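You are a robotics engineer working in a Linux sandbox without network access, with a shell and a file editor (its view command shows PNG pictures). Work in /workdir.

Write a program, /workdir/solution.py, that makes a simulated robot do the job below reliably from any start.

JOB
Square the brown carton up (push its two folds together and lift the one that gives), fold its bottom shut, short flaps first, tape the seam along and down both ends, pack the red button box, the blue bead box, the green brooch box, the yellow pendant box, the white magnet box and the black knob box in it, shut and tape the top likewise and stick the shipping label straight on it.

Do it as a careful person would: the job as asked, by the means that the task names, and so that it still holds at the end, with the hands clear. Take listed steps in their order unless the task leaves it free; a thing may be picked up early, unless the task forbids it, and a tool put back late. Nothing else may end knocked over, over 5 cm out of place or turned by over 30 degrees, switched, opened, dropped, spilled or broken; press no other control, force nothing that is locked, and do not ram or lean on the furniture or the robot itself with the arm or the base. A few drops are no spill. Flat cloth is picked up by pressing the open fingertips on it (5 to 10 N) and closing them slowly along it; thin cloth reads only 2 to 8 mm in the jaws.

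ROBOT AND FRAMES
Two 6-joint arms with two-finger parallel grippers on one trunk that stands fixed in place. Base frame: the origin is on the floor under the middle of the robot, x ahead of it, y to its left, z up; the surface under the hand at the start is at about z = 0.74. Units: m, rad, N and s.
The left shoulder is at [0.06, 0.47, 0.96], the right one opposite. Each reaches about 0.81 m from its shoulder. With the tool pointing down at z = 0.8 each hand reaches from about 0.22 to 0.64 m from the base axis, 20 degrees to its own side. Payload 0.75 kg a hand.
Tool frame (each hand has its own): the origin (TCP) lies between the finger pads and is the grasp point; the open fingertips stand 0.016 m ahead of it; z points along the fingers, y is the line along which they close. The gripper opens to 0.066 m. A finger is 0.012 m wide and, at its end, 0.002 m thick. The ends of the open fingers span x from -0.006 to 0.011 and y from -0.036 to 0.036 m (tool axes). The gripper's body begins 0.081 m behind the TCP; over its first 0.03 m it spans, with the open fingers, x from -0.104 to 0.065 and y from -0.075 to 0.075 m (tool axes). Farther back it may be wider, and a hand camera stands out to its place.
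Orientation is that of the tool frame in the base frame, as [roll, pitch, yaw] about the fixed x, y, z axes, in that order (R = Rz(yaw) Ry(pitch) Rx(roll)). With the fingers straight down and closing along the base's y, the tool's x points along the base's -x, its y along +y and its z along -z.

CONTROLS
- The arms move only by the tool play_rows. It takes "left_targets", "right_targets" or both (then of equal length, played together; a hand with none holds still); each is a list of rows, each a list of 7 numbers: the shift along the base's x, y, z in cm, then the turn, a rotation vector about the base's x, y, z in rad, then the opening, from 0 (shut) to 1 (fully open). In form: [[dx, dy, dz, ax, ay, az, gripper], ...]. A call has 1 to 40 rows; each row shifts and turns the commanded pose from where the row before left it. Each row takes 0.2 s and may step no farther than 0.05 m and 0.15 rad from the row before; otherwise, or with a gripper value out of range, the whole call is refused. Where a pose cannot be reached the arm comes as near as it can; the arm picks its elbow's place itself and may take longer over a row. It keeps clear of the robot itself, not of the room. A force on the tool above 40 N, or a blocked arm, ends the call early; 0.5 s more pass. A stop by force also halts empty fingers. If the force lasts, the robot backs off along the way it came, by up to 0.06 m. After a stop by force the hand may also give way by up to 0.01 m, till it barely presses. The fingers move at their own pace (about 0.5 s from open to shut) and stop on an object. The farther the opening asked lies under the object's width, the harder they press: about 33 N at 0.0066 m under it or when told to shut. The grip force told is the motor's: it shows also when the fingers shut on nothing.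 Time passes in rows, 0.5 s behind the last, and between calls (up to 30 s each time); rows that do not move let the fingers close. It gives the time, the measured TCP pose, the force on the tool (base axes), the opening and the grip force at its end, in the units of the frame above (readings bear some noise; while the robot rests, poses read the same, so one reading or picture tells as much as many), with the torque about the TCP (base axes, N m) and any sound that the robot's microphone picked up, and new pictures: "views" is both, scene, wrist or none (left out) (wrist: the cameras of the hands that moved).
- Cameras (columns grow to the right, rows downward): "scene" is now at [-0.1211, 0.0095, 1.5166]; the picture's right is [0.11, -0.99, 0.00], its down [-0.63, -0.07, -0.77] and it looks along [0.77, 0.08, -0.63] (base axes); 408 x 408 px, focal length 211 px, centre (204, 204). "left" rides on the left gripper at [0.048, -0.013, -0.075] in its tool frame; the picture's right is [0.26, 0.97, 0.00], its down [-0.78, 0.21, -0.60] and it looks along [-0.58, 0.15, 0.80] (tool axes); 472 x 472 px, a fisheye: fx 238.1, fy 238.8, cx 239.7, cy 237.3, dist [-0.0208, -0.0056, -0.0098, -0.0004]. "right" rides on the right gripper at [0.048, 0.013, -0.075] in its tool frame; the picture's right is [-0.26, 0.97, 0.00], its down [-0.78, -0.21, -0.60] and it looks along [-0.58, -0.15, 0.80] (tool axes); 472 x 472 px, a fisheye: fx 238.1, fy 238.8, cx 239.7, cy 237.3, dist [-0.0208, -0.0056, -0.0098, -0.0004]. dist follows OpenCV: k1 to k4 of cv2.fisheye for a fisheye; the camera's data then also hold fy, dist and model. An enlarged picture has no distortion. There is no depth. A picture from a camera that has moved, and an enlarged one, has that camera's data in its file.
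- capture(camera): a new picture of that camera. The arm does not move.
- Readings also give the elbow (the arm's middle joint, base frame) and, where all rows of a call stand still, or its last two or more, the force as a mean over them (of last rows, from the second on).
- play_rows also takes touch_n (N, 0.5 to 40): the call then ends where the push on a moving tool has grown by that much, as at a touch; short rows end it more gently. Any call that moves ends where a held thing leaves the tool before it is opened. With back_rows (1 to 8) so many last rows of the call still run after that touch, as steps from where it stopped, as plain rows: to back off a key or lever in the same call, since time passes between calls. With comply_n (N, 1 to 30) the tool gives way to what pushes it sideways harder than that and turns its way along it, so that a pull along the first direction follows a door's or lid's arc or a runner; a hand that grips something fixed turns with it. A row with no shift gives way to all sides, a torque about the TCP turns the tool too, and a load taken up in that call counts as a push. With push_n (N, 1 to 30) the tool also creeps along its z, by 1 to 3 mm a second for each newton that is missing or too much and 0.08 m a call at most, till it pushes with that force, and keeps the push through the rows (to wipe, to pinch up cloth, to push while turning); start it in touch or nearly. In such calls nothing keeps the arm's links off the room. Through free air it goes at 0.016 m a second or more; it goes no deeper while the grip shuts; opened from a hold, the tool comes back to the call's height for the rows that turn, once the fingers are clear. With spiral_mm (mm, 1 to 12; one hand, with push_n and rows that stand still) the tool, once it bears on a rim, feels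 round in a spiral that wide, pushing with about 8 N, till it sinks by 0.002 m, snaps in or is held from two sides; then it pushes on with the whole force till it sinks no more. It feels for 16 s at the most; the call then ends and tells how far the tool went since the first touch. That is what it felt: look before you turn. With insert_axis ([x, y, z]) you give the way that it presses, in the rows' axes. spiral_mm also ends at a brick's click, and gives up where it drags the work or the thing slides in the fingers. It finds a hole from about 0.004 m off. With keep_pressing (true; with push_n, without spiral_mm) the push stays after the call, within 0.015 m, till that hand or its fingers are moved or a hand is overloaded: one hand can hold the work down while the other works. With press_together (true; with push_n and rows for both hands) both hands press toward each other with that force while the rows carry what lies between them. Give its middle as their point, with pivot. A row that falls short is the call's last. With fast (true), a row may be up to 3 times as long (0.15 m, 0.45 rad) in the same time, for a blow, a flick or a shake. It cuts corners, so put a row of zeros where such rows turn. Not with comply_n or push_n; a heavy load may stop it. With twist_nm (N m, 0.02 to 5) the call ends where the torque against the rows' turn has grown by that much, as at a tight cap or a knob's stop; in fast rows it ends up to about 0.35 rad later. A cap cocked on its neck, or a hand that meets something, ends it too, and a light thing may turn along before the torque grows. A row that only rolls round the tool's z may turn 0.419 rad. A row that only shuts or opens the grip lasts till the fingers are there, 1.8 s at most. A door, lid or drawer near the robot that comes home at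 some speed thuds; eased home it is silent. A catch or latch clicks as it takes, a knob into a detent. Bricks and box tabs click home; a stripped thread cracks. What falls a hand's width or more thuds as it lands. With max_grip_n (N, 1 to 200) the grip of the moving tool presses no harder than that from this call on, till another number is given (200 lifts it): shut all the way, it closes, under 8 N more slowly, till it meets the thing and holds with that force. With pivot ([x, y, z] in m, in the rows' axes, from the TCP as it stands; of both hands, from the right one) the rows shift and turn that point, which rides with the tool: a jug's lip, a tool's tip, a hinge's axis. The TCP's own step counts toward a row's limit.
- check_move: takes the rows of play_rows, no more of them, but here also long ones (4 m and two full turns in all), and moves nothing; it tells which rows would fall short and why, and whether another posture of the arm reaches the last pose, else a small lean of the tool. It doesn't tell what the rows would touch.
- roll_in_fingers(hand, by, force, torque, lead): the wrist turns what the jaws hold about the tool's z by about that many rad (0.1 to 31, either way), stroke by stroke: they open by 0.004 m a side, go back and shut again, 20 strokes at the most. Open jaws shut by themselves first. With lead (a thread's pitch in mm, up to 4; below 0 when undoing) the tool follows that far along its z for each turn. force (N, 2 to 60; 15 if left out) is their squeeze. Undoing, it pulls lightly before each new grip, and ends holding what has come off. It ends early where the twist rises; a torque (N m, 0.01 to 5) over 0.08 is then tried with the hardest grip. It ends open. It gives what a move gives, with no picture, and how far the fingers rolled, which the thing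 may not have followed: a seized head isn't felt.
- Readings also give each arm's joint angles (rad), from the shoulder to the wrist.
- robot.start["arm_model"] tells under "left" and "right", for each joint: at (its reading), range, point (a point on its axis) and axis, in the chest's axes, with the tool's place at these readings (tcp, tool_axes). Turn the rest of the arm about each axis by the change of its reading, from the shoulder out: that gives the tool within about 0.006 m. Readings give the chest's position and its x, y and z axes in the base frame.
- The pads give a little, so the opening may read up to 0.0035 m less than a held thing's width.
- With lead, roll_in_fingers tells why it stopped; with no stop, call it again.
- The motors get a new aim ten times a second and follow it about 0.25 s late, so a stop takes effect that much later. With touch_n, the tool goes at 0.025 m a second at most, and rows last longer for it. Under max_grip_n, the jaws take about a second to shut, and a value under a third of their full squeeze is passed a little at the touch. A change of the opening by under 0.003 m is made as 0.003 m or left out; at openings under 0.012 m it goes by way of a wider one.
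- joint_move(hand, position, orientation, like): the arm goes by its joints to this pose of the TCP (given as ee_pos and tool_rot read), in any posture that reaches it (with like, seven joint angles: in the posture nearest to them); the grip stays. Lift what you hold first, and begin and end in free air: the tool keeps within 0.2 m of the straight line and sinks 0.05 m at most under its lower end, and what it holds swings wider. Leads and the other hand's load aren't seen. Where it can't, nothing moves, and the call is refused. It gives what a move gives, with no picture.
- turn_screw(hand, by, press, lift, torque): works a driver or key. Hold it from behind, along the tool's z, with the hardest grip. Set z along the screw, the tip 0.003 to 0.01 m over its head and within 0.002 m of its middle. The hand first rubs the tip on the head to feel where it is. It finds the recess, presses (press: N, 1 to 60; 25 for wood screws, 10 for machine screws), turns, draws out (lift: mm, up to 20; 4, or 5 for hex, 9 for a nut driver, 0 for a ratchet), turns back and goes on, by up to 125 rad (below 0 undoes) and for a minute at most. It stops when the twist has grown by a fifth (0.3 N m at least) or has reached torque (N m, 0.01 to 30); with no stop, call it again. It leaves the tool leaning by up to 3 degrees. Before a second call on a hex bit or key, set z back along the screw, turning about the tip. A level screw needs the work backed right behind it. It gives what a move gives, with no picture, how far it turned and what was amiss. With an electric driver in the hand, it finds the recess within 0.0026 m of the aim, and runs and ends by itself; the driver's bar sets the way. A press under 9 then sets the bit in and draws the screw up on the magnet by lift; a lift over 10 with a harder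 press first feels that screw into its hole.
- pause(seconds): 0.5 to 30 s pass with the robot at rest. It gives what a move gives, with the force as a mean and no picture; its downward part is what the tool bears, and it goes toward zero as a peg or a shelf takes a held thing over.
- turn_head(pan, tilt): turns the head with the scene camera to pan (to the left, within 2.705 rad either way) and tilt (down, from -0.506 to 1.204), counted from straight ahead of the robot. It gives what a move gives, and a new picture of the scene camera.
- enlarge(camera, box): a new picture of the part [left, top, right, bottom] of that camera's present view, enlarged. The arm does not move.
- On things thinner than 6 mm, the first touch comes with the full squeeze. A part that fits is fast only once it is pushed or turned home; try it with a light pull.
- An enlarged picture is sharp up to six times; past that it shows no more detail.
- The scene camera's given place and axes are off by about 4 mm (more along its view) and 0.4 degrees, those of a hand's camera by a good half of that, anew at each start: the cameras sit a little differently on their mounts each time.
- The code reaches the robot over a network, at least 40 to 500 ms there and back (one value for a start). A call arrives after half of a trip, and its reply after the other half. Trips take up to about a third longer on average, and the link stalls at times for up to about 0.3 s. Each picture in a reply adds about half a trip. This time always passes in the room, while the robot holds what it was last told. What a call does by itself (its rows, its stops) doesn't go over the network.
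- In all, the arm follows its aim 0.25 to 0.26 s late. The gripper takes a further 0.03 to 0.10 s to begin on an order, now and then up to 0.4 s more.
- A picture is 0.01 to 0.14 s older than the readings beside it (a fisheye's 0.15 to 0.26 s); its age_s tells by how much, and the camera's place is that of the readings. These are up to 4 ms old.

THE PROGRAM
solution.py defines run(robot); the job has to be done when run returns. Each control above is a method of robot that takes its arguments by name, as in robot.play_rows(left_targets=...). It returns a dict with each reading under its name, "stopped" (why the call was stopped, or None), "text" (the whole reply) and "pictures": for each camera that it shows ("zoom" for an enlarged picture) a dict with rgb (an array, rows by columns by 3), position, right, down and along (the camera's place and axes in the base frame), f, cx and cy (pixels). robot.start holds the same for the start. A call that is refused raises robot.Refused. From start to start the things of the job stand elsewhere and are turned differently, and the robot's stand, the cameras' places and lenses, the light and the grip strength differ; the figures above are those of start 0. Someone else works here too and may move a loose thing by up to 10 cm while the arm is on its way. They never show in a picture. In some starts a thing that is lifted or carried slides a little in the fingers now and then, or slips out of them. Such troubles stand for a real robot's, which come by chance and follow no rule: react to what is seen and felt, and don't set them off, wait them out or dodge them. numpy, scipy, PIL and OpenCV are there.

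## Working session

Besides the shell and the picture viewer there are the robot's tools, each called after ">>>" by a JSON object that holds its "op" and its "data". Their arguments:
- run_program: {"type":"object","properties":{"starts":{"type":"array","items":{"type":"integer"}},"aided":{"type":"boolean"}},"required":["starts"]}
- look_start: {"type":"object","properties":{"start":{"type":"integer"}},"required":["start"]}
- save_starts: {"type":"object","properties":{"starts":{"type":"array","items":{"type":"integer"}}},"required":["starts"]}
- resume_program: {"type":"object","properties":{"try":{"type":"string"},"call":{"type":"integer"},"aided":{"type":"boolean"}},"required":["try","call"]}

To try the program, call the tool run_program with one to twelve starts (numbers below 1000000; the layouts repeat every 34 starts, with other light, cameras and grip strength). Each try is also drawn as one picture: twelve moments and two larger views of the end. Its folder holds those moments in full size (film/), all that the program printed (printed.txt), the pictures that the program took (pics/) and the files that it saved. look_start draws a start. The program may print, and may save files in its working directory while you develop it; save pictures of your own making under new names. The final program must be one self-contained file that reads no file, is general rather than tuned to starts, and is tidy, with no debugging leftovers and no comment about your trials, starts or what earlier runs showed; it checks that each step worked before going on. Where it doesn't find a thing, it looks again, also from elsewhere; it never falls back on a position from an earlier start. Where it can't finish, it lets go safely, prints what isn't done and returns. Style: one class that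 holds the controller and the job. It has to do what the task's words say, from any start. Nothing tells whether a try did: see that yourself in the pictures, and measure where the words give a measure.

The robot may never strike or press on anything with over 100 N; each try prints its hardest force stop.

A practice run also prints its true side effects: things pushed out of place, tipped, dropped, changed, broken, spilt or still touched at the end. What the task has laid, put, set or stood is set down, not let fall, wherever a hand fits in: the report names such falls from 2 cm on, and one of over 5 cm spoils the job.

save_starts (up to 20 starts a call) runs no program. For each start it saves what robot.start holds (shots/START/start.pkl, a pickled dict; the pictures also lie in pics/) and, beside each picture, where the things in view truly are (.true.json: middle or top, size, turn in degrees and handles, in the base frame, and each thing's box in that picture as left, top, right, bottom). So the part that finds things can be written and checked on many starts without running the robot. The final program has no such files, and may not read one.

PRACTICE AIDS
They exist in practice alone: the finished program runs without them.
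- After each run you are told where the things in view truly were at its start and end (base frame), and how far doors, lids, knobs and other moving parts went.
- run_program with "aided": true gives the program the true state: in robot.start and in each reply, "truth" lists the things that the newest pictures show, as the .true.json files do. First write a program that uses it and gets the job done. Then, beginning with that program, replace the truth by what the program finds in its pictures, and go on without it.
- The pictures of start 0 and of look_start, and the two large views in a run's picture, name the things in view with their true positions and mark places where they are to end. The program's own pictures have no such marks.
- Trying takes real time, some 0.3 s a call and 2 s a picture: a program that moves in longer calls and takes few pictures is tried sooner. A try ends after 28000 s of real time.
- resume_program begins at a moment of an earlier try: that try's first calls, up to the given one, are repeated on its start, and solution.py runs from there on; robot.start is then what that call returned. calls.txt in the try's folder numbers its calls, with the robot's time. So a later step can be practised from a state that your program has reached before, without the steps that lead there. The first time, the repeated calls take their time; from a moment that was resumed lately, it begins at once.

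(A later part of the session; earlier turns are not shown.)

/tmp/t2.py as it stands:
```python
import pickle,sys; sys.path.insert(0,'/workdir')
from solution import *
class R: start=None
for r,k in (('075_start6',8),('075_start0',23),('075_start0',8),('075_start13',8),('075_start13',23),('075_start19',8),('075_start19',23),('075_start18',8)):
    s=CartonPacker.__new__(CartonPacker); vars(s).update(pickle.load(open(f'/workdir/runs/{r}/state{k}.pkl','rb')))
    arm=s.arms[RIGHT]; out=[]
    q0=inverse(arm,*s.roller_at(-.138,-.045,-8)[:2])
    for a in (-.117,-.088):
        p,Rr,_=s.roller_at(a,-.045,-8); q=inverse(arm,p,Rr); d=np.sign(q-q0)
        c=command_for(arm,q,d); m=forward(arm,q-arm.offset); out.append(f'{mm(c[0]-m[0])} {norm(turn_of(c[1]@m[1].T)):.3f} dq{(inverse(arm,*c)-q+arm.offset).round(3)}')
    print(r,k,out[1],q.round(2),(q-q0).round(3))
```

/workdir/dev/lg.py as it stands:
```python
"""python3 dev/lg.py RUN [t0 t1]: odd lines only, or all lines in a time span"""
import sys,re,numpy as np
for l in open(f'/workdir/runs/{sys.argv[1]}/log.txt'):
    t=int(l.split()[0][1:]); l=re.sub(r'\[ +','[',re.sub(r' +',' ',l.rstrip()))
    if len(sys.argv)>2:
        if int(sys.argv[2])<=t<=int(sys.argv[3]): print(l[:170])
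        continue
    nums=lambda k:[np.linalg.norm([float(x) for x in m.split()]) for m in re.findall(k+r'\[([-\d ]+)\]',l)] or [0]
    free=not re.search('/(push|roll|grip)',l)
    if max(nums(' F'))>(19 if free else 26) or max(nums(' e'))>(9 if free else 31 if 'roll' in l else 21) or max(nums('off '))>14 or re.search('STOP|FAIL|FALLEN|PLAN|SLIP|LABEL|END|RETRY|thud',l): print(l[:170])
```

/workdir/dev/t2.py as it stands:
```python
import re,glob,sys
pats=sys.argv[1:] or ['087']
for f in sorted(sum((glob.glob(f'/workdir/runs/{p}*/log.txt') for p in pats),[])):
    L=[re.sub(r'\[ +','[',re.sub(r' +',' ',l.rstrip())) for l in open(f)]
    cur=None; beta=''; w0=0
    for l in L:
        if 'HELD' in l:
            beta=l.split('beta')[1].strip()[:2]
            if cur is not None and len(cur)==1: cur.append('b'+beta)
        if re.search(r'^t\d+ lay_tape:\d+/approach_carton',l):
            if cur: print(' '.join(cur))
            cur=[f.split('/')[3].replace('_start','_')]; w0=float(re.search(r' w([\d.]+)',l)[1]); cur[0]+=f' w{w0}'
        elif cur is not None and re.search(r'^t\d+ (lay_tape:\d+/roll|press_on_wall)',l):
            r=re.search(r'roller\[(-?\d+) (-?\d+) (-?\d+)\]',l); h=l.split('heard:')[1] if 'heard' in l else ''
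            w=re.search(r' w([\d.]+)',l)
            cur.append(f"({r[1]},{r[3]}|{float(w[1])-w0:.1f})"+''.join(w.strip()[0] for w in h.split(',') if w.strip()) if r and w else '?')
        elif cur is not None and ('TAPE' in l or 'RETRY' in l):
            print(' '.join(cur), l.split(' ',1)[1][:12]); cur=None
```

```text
truly, at the start (base frame, m): red button box middle [0.402, 0.35, 0.769], turned -89.0 degrees; brown carton inside top [0.449, 0.055, 0.818], turned -116.0 degrees; blue bead box middle [0.399, 0.256, 0.769], turned -96.0 degrees; green brooch box middle [0.492, 0.347, 0.769], turned -91.0 degrees; yellow pendant box middle [0.489, 0.253, 0.769], turned -89.0 degrees; white magnet box middle [0.581, 0.345, 0.769], turned -96.0 degrees; black knob box middle [0.579, 0.251, 0.769], turned -91.0 degrees; shipping label middle [0.5, -0.457, 0.827], turned -90.0 degrees; brown carton back bottom flap middle [0.343, -0.06, 0.751], turned to 0.0 degrees (shut 90.0, open 0.0); brown carton back wall middle [0.42, -0.098, 0.751], turned to 178.0 degrees (shut 90.0, open 0.0); brown carton front bottom flap middle [0.41, 0.075, 0.742], turned to 0.0 degrees (shut 90.0, open 0.0); brown carton back top flap middle [0.498, -0.136, 0.751], turned to 0.0 degrees (shut 90.0, open 0.0); brown carton left bottom flap middle [0.426, 0.1, 0.748], turned to 0.0 degrees (shut 90.0, open 0.0); brown carton left wall middle [0.5, 0.063, 0.748], turned to 2.0 degrees (shut 90.0, open 0.0); brown carton front top flap middle [0.564, -0.002, 0.742], turned to 0.0 degrees (shut 90.0, open 0.0); brown carton left top flap middle [0.574, 0.027, 0.748], turned to 0.0 degrees (shut 90.0, open 0.0)
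truly, at the end (base frame, m): brown carton middle [0.451, 0.016, 0.864], turned -26.0 degrees; red button box middle [0.402, 0.35, 0.769], turned -89.0 degrees; brown carton inside top [0.485, 0.085, 0.906], turned -26.0 degrees; blue bead box middle [0.399, 0.256, 0.769], turned -96.0 degrees; green brooch box middle [0.492, 0.347, 0.769], turned -91.0 degrees; yellow pendant box middle [0.489, 0.253, 0.769], turned -89.0 degrees; white magnet box middle [0.581, 0.345, 0.769], turned -96.0 degrees; black knob box middle [0.579, 0.251, 0.769], turned -91.0 degrees; shipping label middle [0.5, -0.457, 0.827], turned -90.0 degrees; brown carton left bottom flap middle [0.423, 0.116, 0.913], turned to 82.5 degrees (shut 90.0, open 0.0); brown carton back bottom flap middle [0.514, 0.142, 0.948], turned to 20.1 degrees (shut 90.0, open 0.0); brown carton left wall middle [0.39, 0.133, 0.864], turned to 89.8 degrees (shut 90.0, open 0.0); brown carton back wall middle [0.52, 0.154, 0.864], turned to 90.2 degrees (shut 90.0, open 0.0); brown carton front bottom flap middle [0.457, 0.029, 0.948], turned to 21.2 degrees (shut 90.0, open 0.0); brown carton left top flap middle [0.39, 0.133, 0.782], turned to 0.1 degrees (shut 90.0, open 0.0); red tape gun middle [0.504, -0.31, 0.781], turned 0.0 degrees
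truly, parts that move: brown carton back bottom flap turns from 90 (shut) to 0 (open) degrees: 0 at the start, -1.6 to 56.1 on the way, 20.1 at the end; brown carton back wall turns from 90 (shut) to 0 (open) degrees: 178 at the start, 45 to 178 on the way, 90.2 at the end; brown carton front bottom flap turns from 90 (shut) to 0 (open) degrees: 0 at the start, 0 to 45.5 on the way, 21.2 at the end; brown carton back top flap turns from 90 (shut) to 0 (open) degrees: 0 at the start, -1.8 to 1.8 on the way, -1.8 at the end; brown carton left bottom flap turns from 90 (shut) to 0 (open) degrees: 0 at the start, 0 to 107 on the way, 82.5 at the end; brown carton left wall turns from 90 (shut) to 0 (open) degrees: 2 at the start, 2 to 135 on the way, 89.8 at the end; brown carton front top flap turns from 90 (shut) to 0 (open) degrees: 0 at the start, -0.6 to 1 on the way, 0.1 at the end; brown carton left top flap turns from 90 (shut) to 0 (open) degrees: 0 at the start, 0 to 0.1 on the way, 0.1 at the end
t366 STOP shut_end:1417/push_both stopped in row 12 (left hand): the force on the tool passed its limit at 40 N (the readings are from after the stop); the commanded pose is now the me
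t366 RETRY stopped in row 12 (left hand): the force on the tool passed its limit at 40 N (the reading ['shut_end:1417', 'push_both:869']
t417 STOP shut_end:1417/push_both stopped in row 12 (left hand): the force on the tool passed its limit at 40 N (the readings are from after the stop); the commanded pose is now the me
t417 RETRY stopped in row 12 (left hand): the force on the tool passed its limit at 40 N (the reading ['shut_end:1417', 'push_both:869']
t473 STOP shut_end:1417/push_both stopped in row 12 (left hand): the force on the tool passed its limit at 40 N (the readings are from after the stop); the commanded pose is now the me
t473 RETRY stopped in row 12 (left hand): the force on the tool passed its limit at 40 N (the reading ['shut_end:1417', 'push_both:869']
t488 RETRY the carton does not go to its place ['shut_end:1414', 'shift_carton:1405']
t519 FAILED 5 RuntimeError('the carton does not go to its place') ['shut_end:1414', 'shift_carton:1405'] inv [486  85] phi153 th90 f[21 82 20 82] tilt[0 1 1] age31

start 116: the program ran to its end; ended at 1059 s after 505 calls; force stops 0; side effects: none; picture: runs/090_start116/film.png
truly, at the start (base frame, m): brown carton middle [0.464, 0.017, 0.742], turned -90.0 degrees; red button box middle [0.491, 0.257, 0.769], turned 97.0 degrees; brown carton inside top [0.422, 0.017, 0.818], turned -90.0 degrees; blue bead box middle [0.484, 0.351, 0.769], turned 90.0 degrees; green brooch box middle [0.401, 0.251, 0.769], turned 95.0 degrees; yellow pendant box middle [0.395, 0.345, 0.769], turned 97.0 degrees; white magnet box middle [0.311, 0.245, 0.769], turned 90.0 degrees; black knob box middle [0.305, 0.339, 0.769], turned 95.0 degrees; shipping label middle [0.466, -0.467, 0.827], turned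 -90.0 degrees; brown carton left bottom flap middle [0.382, 0.048, 0.748], turned to 0.0 degrees (shut 90.0, open 0.0); brown carton front bottom flap middle [0.378, 0.017, 0.742], turned to 0.0 degrees (shut 90.0, open 0.0); brown carton back bottom flap middle [0.377, -0.132, 0.751], turned to 0.0 degrees (shut 90.0, open 0.0); brown carton left wall middle [0.464, 0.047, 0.748], turned to 2.0 degrees (shut 90.0, open 0.0); order board middle [0.398, 0.298, 0.746], turned 94.0 degrees; brown carton back wall middle [0.463, -0.133, 0.751], turned to 178.0 degrees (shut 90.0, open 0.0); brown carton left top flap middle [0.547, 0.047, 0.748], turned to 0.0 degrees (shut 90.0, open 0.0)
truly, at the end (base frame, m): brown carton middle [0.452, 0.051, 0.79], turned -30.0 degrees; black knob box middle [0.396, -0.047, 0.76], turned 61.0 degrees; shipping label middle [0.4, -0.041, 0.84], turned -121.0 degrees; order board middle [0.398, 0.298, 0.746], turned 94.0 degrees; brown carton back top flap middle [0.397, -0.05, 0.838], turned to 90.3 degrees (shut 90.0, open 0.0); red tape gun middle [0.474, -0.321, 0.781], turned -1.0 degrees; brown carton back wall middle [0.377, -0.083, 0.79], turned to 91.5 degrees (shut 90.0, open 0.0); brown carton right top flap middle [0.473, -0.052, 0.834], turned to 90.0 degrees (shut 90.0, open 0.0); brown carton right wall middle [0.507, -0.07, 0.79], turned to 88.5 degrees (shut 90.0, open 0.0); tape board middle [0.471, -0.395, 0.746], turned -90.0 degrees; brown carton left top flap middle [0.356, 0.019, 0.834], turned to 90.0 degrees (shut 90.0, open 0.0); brown carton front top flap middle [0.432, 0.018, 0.838], turned to 90.3 degrees (shut 90.0, open 0.0); label feeder middle [0.491, -0.467, 0.789], turned -90.0 degrees; brown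 carton left wall middle [0.322, 0.038, 0.79], turned to 88.5 degrees (shut 90.0, open 0.0); orange t-shirt middle [0.659, 0.521, 0.775], its own corners (two of the hem, then the upper outer ends) [[0.579, 0.526, 0.742], [0.656, 0.545, 0.741], [0.676, 0.421, 0.741], [0.599, 0.593, 0.743]], the middle of its top edge [0.752, 0.469, 0.742], 18% lying open
truly, parts that move: brown carton left bottom flap turns from 90 (shut) to 0 (open) degrees: 0 at the start, 0 to 108.7 on the way, 89.7 at the end; brown carton front bottom flap turns from 90 (shut) to 0 (open) degrees: 0 at the start, -9.7 to 90.3 on the way, 90 at the end; brown carton back bottom flap turns from 90 (shut) to 0 (open) degrees: 0 at the start, -3 to 90.3 on the way, 90 at the end; brown carton left wall turns from 90 (shut) to 0 (open) degrees: 2 at the start, 2 to 135 on the way, 88.5 at the end; brown carton back wall turns from 90 (shut) to 0 (open) degrees: 178 at the start, 45 to 178 on the way, 91.5 at the end; brown carton left top flap turns from 90 (shut) to 0 (open) degrees: 0 at the start, 0 to 105.6 on the way, 90 at the end; brown carton back top flap turns from 90 (shut) to 0 (open) degrees: 0 at the start, -70.3 to 90.3 on the way, 90.3 at the end; brown carton front top flap turns from 90 (shut) to 0 (open) degrees: 0 at the start, -70.2 to 90.3 on the way, 90.3 at the end
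t212 RETRY the left flap does not fold ['fold_flaps:1318', 'crease_left_flap:1302']
t1058 END upr [415 -16] phi149 th92 f[90 90 90 90] tilt[1 1 1] age0 real 2018
```

```bash
cd /workdir; python3 dev/t2.py 090_start4; grep "^t[0-9]* ==" runs/090_start47/log.txt | tail -3 | tr '\n' ' '; python3 dev/lg.py 090_start47 455 530 | cut -c1-150 | grep -v "step_aside\|/travel\|free_hands" | head -32
```

```text
090_41 w22.0 b28 (-105,-45|1.2) (-96,-43|2.0)r (-89,-40|2.8) (-84,-25|3.2)r (-91,23|0.0)r (-7,-2|2.4)rrrr (74,1|2.4)rr (100,-7|2.0)r (96,-4|2.8) (95,-1|3.2) (94,-2|3.2) (94,-16|3.2)r TAPE True
090_41 w22.0 b35 (-106,-43|1.2)r (-97,-41|2.0) (-97,-40|2.0) (-97,-27|2.0)r (-92,26|0.0)r (-5,-2|2.4)rrrr (77,0|2.4)rr (105,-9|2.0)r (104,-17|2.0) (103,-34|2.0)r TAPE True
090_45 w22.0 b27 (-105,-44|0.9) (-97,-39|1.6) (-92,-37|2.2) (-89,-23|2.5) (-94,27|0.0) (-4,-6|3.1)rrrr (73,-4|3.1)rr (100,-4|2.8)sr (94,4|4.4) (91,11|5.3) (92,9|5.3) (92,-6|5.3)r RETRY the ta
090_45 w22.0 b29 (-104,-50|1.2) (-96,-44|2.2) (-88,-41|3.1) (-83,-28|3.4)r (-90,22|0.0)r (-7,-6|2.8)rrrr (76,-10|2.8)rr (100,-10|3.1)r (94,-1|4.0) (91,5|5.0) (91,3|5.3) (91,-9|5.3) TAPE True
090_45 w22.0 b34 (-106,-44|1.2)r (-97,-38|2.2) (-97,-37|2.2) (-96,-26|2.2)r (-92,25|0.0)r (-5,-1|2.2)rrrr (77,0|2.2)rr (103,-11|2.5)r (102,-9|2.8) (101,-7|2.8) (102,-10|2.8) (101,-28|2.8)r TAPE True
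090_47 w21.8 b24 (-106,-47|1.0) (-95,-43|2.0) (-87,-39|3.0) (-81,-24|3.6)r (-91,23|0.0)r (-6,1|1.6)rrr (89,-3|1.6)rrr (102,-9|2.3)r (99,-7|2.6) (97,-5|3.0) (97,-9|3.0) (97,-25|3.0)r TAPE True
090_49 w21.8 b24 (-114,-46|0.4)r (-113,-33|0.4)r (-92,28|0.0)r (-5,1|1.5)rrr (84,3|1.5)rrr (108,-11|1.1)r (107,-20|1.1) (107,-36|1.1)r TAPE True
090_49 w21.8 b37 (-114,-44|0.4)r (-113,-33|0.4)r (-92,24|0.0)r (-7,7|0.4)rrr (90,8|0.4)rrr (107,-11|1.5)r (105,-19|1.9) (105,-35|1.9)r TAPE True
t467 == 8 lay_on_side real 965 t503 == 9 set_upright real 1021 t520 == 10 spread_flaps real 1050 t464 return_gun:1540/push r[362 -340 773] e[1 1 1] F[-3 -3 2] w21.8 roller[-302 -268 -124] q5 0.42
t466 return_gun:1543/withdraw r[362 -338 771] e[0 2 0] F[-2 -2 2] w45.9
t467 return_gun:1543/withdraw r[348 -338 788] e[42 -2 -67] F[4 3 -4] w45.9
t467 == 8 lay_on_side real 965
t473 shift_carton:1397/approach_carton l[294 135 935] e[-1 1 0] F[1 -1 3] r[495 -155 934] e[1 1 -1] F[1 0 3]
t473 LOOK shift_carton:1397/approach_carton inv [394 -11] phi153 th92 f[90 90 90 90] q0.18 off [0 0] err[1 2] 0 5 inv tf[90 90 90 90] tilt[1 1 0]
t476 shift_carton:1398/arrive l[334 107 894] e[0 0 0] F[-4 3 0] r[454 -128 895] e[-1 1 1] F[8 5 -2]
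t480 shift_carton:1399/push_both l[449 89 894] e[10 11 -1] F[-9 12 -1] r[333 -94 894] e[2 -6 0] F[1 -3 -1]
t482 shift_carton:1400/move_both l[471 150 936] e[2 0 2] F[11 -6 0] r[301 -160 935] e[1 -1 0] F[4 6 -1]
t485 LOOK shift_carton:1404/find_carton inv [391 0] phi93 th92 f[90 90 90 90] q0.20 off [6 6] err[-3 8] -0 5 inv tf[90 90 90 90] tilt[1 1 0]
t490 roll_over:1649/approach_carton l[422 173 904] e[0 1 2] F[-8 2 1] w0.0 r[440 -168 902] e[2 -1 -1] F[-9 -2 2] w0.0
t490 LOOK roll_over:1649/approach_carton inv [391 1] phi93 th92 f[90 90 90 90] q0.20 off [0 0] err[-2 9] -0 5 inv tf[90 90 90 90] tilt[1 1 0]
t492 roll_over:1650/arrive l[423 141 862] e[0 -1 -1] F[-8 3 2] w0.0 r[434 -135 864] e[-3 1 1] F[-8 -3 2] w0.0
t493 roll_over:1650/arrive r[437 -135 862] e[0 1 -1] F[-10 -4 2] w0.0
t495 roll_over:1651/push l[429 121 863] e[5 7 0] F[-12 16 7] w0.0 r[442 -115 863] e[6 -7 0] F[-10 -14 4] w0.0
t498 roll_over:1653/push_both l[406 113 913] e[4 6 -2] F[8 2 -3] w0.0 r[409 -123 913] e[5 -8 -3] F[8 -2 -2] w0.0
t501 roll_over:1654/push_both l[364 113 855] e[7 7 0] F[3 7 7] w0.0 r[365 -124 853] e[8 -8 -2] F[2 -9 6] w0.0
t503 roll_over:1655/move_both l[356 175 917] e[-1 1 -1] F[4 -4 -2] w0.0 r[358 -185 917] e[2 -1 -1] F[4 3 -2] w0.0
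t503 LOOK roll_over:1658/find_carton lyi [357 -10] phi90 th92 f[90 90 90 90] q0.19 off [10 -5] err[-2 -3] -0 5 lyi tf[90 90 90 90] tilt[1 1 1]
t503 == 9 set_upright real 1021
t507 roll_over:1649/approach_carton l[399 160 911] e[1 0 2] F[-7 4 0] w0.0 r[400 -177 910] e[-1 2 1] F[-8 -3 0] w0.0
t507 LOOK roll_over:1649/approach_carton lyi [357 -10] phi91 th92 f[90 90 90 90] q0.19 off [0 0] err[-2 -3] 0 5 lyi tf[90 90 90 90] tilt[1 1 2]
t510 roll_over:1650/arrive l[398 128 868] e[0 -1 -1] F[-8 4 2] w0.0 r[403 -148 870] e[1 1 0] F[-8 -4 3] w0.0
t512 roll_over:1651/push l[403 109 869] e[4 7 0] F[-11 16 5] w0.0 r[406 -128 868] e[4 -7 -1] F[-9 -13 4] w0.0
t515 roll_over:1653/push_both l[359 158 899] e[3 6 -2] F[7 3 -1] w0.0 r[363 -79 900] e[7 -9 0] F[4 -4 1] w0.0
t518 roll_over:1654/push_both l[327 168 837] e[9 7 4] F[2 15 13] w0.0 r[331 -70 843] e[13 -9 10] F[-2 -20 17] w0.0
t520 roll_over:1655/move_both l[317 230 895] e[-1 1 -1] F[0 0 -5] w0.0 r[317 -132 894] e[0 -3 -2] F[4 4 -3] w0.0
t520 LOOK roll_over:1658/find_carton upr [288 52] phi91 th92 f[0 0 0 0] q0.20 off [-77 2] err[-1 3] 1 -1 upr tf[0 1 1 1] tilt[0 1 1]
t520 == 10 spread_flaps real 1050
t526 shift_carton:1397/approach_carton l[372 209 862] e[2 1 0] F[-7 2 1] r[206 -105 861] e[1 -1 -1] F[1 0 3]
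t526 LOOK shift_carton:1397/approach_carton upr [288 52] phi91 th92 f[0 0 0 0] q0.19 off [0 0] err[-1 3] 1 -1 upr tf[1 1 1 1] tilt[0 1 1]
t528 shift_carton:1398/arrive l[364 174 835] e[0 14 14] F[-6 4 2] r[208 -80 846] e[-3 -23 24] F[-1 -5 2]
```

```bash
cd /workdir && grep "^t[0-9]* ==" runs/090_start110/log.txt | tail -3 | tr '\n' ' '; python3 dev/lg.py 090_start110 290 367 | cut -c1-165 | grep -v "step_aside\|/travel\|free_hands\|arrive" | tail -24
```

```text
t250 == 3 stand_up real 520 t274 == 4 fold_flaps real 556 t327 == 5 shut_end real 674 t310 fold_flaps:1347/push l[343 69 925] e[0 -1 3] F[-7 5 2] w3.2
t312 fold_flaps:1348/move r[412 -141 1017] e[0 -2 -3] F[0 1 -4] w26.7
t318 fold_flaps:1352/push r[440 -74 948] e[11 -3 24] F[6 -2 17] w0.0
t320 fold_flaps:1353/push l[334 71 930] e[-2 0 5] F[4 -2 0] w3.5
t321 fold_flaps:1354/grip l[335 70 931] e[-2 0 6] F[4 -2 2] w26.7
t323 fold_flaps:1355/move l[373 109 1022] e[1 1 2] F[-1 0 -5] w26.5
t325 fold_flaps:1356/move r[482 -76 1030] e[-2 -2 0] F[-8 -5 -1] w0.0
t327 LOOK fold_flaps:1359/find_carton inv [371 0] phi70 th90 f[23 85 26 75] q0.27 off [-32 10] err[4 2] 1 -0 inv tf[23 84 25 83] tilt[1 1 1]
t327 == 5 shut_end real 674
t332 shift_carton:1397/approach_carton l[342 174 935] e[-3 0 1] F[2 0 4] r[395 -176 938] e[-2 -1 4] F[-7 -3 -2]
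t332 LOOK shift_carton:1397/approach_carton inv [371 0] phi70 th90 f[23 85 26 75] q0.27 off [0 0] err[4 2] 1 -0 inv tf[23 84 25 83] tilt[1 1 1]
t337 shift_carton:1399/push_both l[316 77 893] e[1 5 -1] F[-7 14 1] r[462 -90 894] e[13 -15 -1] F[-8 -16 2]
t338 shift_carton:1400/move_both l[274 138 935] e[1 2 0] F[2 -6 -1] r[490 -141 931] e[-1 -1 -4] F[11 7 0]
t341 LOOK shift_carton:1404/find_carton inv [389 -5] phi98 th90 f[23 85 26 75] q0.20 off [7 -3] err[3 2] 2 -0 inv tf[19 82 21 82] tilt[1 0 1]
t344 shift_carton:1397/approach_carton l[449 160 932] e[-2 0 -2] F[-9 5 -1] r[325 -169 935] e[-2 1 1] F[0 0 3]
t344 LOOK shift_carton:1397/approach_carton inv [389 -5] phi98 th90 f[23 85 26 75] q0.20 off [0 0] err[3 2] 1 -0 inv tf[19 82 21 82] tilt[1 0 1]
t352 shift_carton:1399/push_both l[360 92 893] e[4 8 -1] F[6 2 1] r[453 -108 895] e[9 -14 0] F[-6 -15 2]
t354 shift_carton:1400/move_both l[313 146 934] e[2 -1 -1] F[6 -5 0] r[489 -158 934] e[0 -1 -1] F[-8 -3 -1]
t355 LOOK shift_carton:1404/find_carton inv [401 -5] phi150 th90 f[23 85 26 75] q0.17 off [1 0] err[2 2] 1 -0 inv tf[19 81 19 82] tilt[1 1 1]
t359 shut_end:1415/approach_carton l[442 94 1038] e[0 1 -1] F[-7 5 -2] w0.0 r[358 -105 1040] e[0 -2 1] F[-6 -4 -1] w0.0
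t359 LOOK shut_end:1415/approach_carton inv [400 -5] phi150 th90 f[23 85 26 75] q0.17 off [-1 0] err[1 2] 1 -0 inv tf[19 81 19 82] tilt[1 1 1]
t366 shut_end:1417/push_both l[457 73 973] e[48 36 54] F[2 0 1] w0.0 r[389 -52 955] e[0 -5 35] F[-2 -2 -2] w0.0
t366 STOP shut_end:1417/push_both stopped in row 12 (left hand): the force on the tool passed its limit at 40 N (the readings are from after the stop); the commanded
t366 RETRY stopped in row 12 (left hand): the force on the tool passed its limit at 40 N (the reading ['shut_end:1417', 'push_both:869']
```

```bash
cd /workdir && python3 dev/lg.py 090_start110 274 311 | cut -c1-140 | grep -v "step_aside\|/travel\|free_hands\|arrive"; for r in runs/090_start*; do echo -n "${r#runs/090_start}: "; grep -h "fold_flaps:13\(45\|47\|52\)/push\|LOOK fold_flaps" $r/log.txt | sed -E 's/\[ +/[/g; s/ +/ /g; s/.*push . ?\[[^]]*\] //; s/ w[0-9.]+//; s/.*LOOK.* (phi[0-9]+) th[0-9]+ (f\[[^]]*\]).*(tf\[[^]]*\]).*/\1 \2\3 |/' | tr '\n' ' ' | cut -c1-260; echo; done
```

```text
t274 stand_up:1260/push r[479 -57 955] e[2 0 2] F[4 1 10] w2.5
t274 LOOK stand_up:1261/find_carton inv [406 -4] phi90 th82 f[0 0 0 0] q0.25 off [6 2] err[5 3] 1 0 inv tf[0 0 0 0] tilt[1 0 3]
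t274 == 4 fold_flaps real 556
t284 crease_left_flap:1297/push l[455 55 915] e[1 -1 5] F[2 -2 6] w0.0
t287 crease_left_flap:1299/move l[456 113 1045] e[1 1 2] F[0 0 -5] w0.0
t287 LOOK crease_left_flap:1300/find_carton inv [403 -10] phi87 th90 f[1 58 0 0] q0.24 off [-2 4] err[2 3] -2 2 inv tf[0 57 -1 0] tilt[1 0 1
t293 fold_flaps:1325/push l[331 85 975] e[-1 0 -1] F[2 0 3] w32.7
t295 fold_flaps:1328/push l[331 69 930] e[-1 -1 4] F[1 -1 7] w29.7
t297 pinch_card:1269/grip l[330 69 929] e[-1 -1 4] F[-1 -1 5] w2.5
t298 fold_flaps:1330/withdraw r[478 -57 952] e[2 0 -1] F[0 1 3] w39.6
t299 fold_flaps:1330/withdraw r[476 -92 1013] e[0 0 -1] F[0 0 -4] w39.6
t307 fold_flaps:1345/push r[414 -86 922] e[0 0 6] F[-5 -1 5] w26.7
t310 fold_flaps:1347/push l[343 69 925] e[0 -1 3] F[-7 5 2] w3.2
102: e[0 0 8] F[-7 -4 5] e[2 0 0] F[-6 2 2] e[4 1 12] F[4 1 12] phi87 f[22 87 50 88]tf[22 88 48 86] | e[2 2 5] F[-6 -3 6] e[1 -2 -2] F[-7 0 3] e[2 2 10] F[2 0 8] phi88 f[18 94 48 85]tf[19 88 48 86] | 

103: e[0 2 6] F[-5 -2 4] e[1 0 0] F[-7 5 2] e[5 -2 14] F[4 0 12] phi82 f[22 81 50 88]tf[21 88 48 86] | e[1 0 6] F[-5 -4 6] e[4 -1 -1] F[-5 2 3] e[3 1 9] F[2 1 9] phi87 f[18 90 49 85]tf[15 88 49 86] | 

106: e[-1 1 4] F[-6 -2 4] e[2 -1 0] F[-6 6 3] e[3 3 8] F[3 2 11] phi84 f[21 80 52 90]tf[21 88 50 86] | e[2 0 6] F[-5 -3 6] e[2 0 -1] F[-4 0 2] e[4 2 11] F[3 2 9] phi85 f[17 85 52 86]tf[17 88 51 86] | 

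108: e[0 1 6] F[-7 -3 4] e[1 -1 2] F[-5 2 2] e[9 0 16] F[4 0 13] phi84 f[18 80 46 91]tf[21 88 44 85] | e[0 2 6] F[-6 -5 6] e[1 0 0] F[-4 0 2] e[5 1 13] F[4 2 9] phi85 f[18 86 47 86]tf[19 88 46 86] | 

110: e[0 0 6] F[-5 -1 5] e[0 -1 3] F[-7 5 2] e[11 -3 24] F[6 -2 17] phi70 f[23 85 26 75]tf[23 84 25 83] | 

116: e[2 0 7] F[-6 -3 4] e[3 -1 2] F[-6 3 2] e[3 0 13] F[4 1 10] phi83 f[21 78 52 86]tf[22 89 50 88] | e[3 3 5] F[-6 -4 5] e[4 -1 0] F[-4 0 2] e[3 2 8] F[3 0 10] phi84 f[18 86 50 84]tf[18 88 49 86] | 

41: e[1 1 4] F[-5 -3 5] e[2 -1 3] F[-5 4 2] e[6 -1 15] F[4 2 10] phi86 f[20 89 30 91]tf[20 88 46 85] | e[0 1 6] F[-6 -4 6] e[1 -1 0] F[-6 2 3] e[5 2 11] F[4 1 9] phi83 f[17 90 47 88]tf[18 87 46 86] | 

45: e[0 2 4] F[-5 -3 6] e[1 0 2] F[-7 5 2] e[9 -3 16] F[6 0 13] phi84 f[21 85 33 90]tf[22 88 44 85] | e[2 1 7] F[-6 -4 6] e[3 -1 1] F[-5 0 1] e[2 1 8] F[2 1 8] phi88 f[36 86 49 86]tf[20 88 48 86] | 

47: e[0 1 6] F[-6 -3 4] e[3 -1 3] F[-6 3 4] e[7 -1 15] F[5 1 12] phi85 f[22 91 48 89]tf[21 91 47 88] | 

49: e[1 0 6] F[-6 -2 5] e[2 -1 2] F[-4 4 3] e[4 1 12] F[4 0 10] phi84 f[22 74 50 85]tf[21 88 48 86] | e[1 2 7] F[-6 -5 6] e[2 1 0] F[-4 3 4] e[3 1 7] F[2 1 9] phi86 f[20 90 49 83]tf[20 88 48 86] | 
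```

```bash
cd /workdir && python3 dev/lg.py 090_start103 648 700 | cut -c1-130 | grep "box \[\|pick_box\|FALLEN"; python3 dev/lg.py 090_start106 668 725 | cut -c1-130 | grep "box \[\|pick_box\|FALLEN"; python3 dev/lg.py 090_start41 570 625 | cut -c1-130 | grep "box \[\|pick_box\|FALLEN\|seek"; python3 dev/lg.py 090_start108 610 660 | cut -c1-130 | grep "box \[\|FALLEN\|approach"; python3 dev/lg.py 090_start116 195 213 | cut -c1-150 | grep "push\|LOOK"; grep -h "LOOK roll_over.*upr" runs/08[4-7]*/log.txt runs/090*/log.txt | sed -E 's/.*off \[ *(-?[0-9]+).*/\1/' | tr '\n' ' '
```

```text
t649 pick_box:1714/approach l[378 365 846] e[0 1 -4] F[1 -1 3]
t651 LOOK yellow pendant box [377 364 769] 2 q0.27 off [0 0 0] err [4 -3 0]
t653 pick_box:1716/arrive l[376 363 815] e[-1 -1 0] F[2 0 3]
t655 pick_box:1717/move l[378 365 781] e[1 1 1] F[3 -1 2]
t658 pick_box:1718/grip l[375 364 778] e[-2 -1 -2] F[-4 1 2] w0.0
t671 pick_box:1714/approach l[485 398 847] e[1 -1 -3] F[8 -2 -2]
t672 LOOK green brooch box [486 399 769] 1 q0.31 off [2 0 0] err [1 2 0]
t675 pick_box:1716/arrive l[485 401 814] e[-1 2 -1] F[2 0 2]
t676 pick_box:1716/arrive l[486 400 813] e[0 0 -2] F[1 1 -1]
t678 pick_box:1717/move l[484 398 781] e[-2 -1 1] F[3 0 3]
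t681 pick_box:1718/grip l[489 400 780] e[2 0 0] F[-4 2 2] w26.7
t583 pick_box:1714/approach l[331 230 853] e[-3 0 3] F[-6 4 1]
t584 LOOK blue bead box [334 229 769] -4 q0.28 off [0 -1 0] err [4 -2 0]
t586 pick_box:1716/arrive l[339 215 840] e[6 -14 25] F[-4 0 34]
t587 pick_box:1716/arrive l[340 216 840] e[6 -14 25] F[-1 2 6]
t587 STOP pick_box:1716/arrive stopped in row 2 (left hand): the force on the tool passed its limit at 48 N (the readings are from
t603 LOOK attempt:1942/seek_carton upr [373 50] phi86 th90 f[-33 3 -31 1] q0.27 off [0 -4] err[4 1] -0 -1 upr tf[-32 1 -31 1] tilt
t612 pick_box:1714/approach l[585 255 850] e[1 1 0] F[4 0 3]
t626 pick_box:1714/approach l[399 255 998] e[-1 0 -2] F[-6 4 -2]
t198 stand_up:1260/push r[463 -52 958] e[0 0 2] F[5 3 9] w2.3
t198 LOOK stand_up:1261/find_carton inv [389 -6] phi90 th84 f[0 0 0 0] q0.27 off [4 -1] err[6 1] 0 0 inv tf[0 0 0 0] tilt[1 0 3]
t210 crease_left_flap:1297/push l[450 47 949] e[9 -11 39] F[4 -7 20] w0.0
t212 LOOK crease_left_flap:1300/find_carton inv [385 -5] phi88 th86 f[-2 34 -2 -1] q0.28 off [-4 8] err[6 1] -1 0 inv tf[-1 34 -1 0] tilt[1 1 2]
5 1 2 0 3 3 3 2 -3 2 4 1 3 0 -15 2 -77 0 
```

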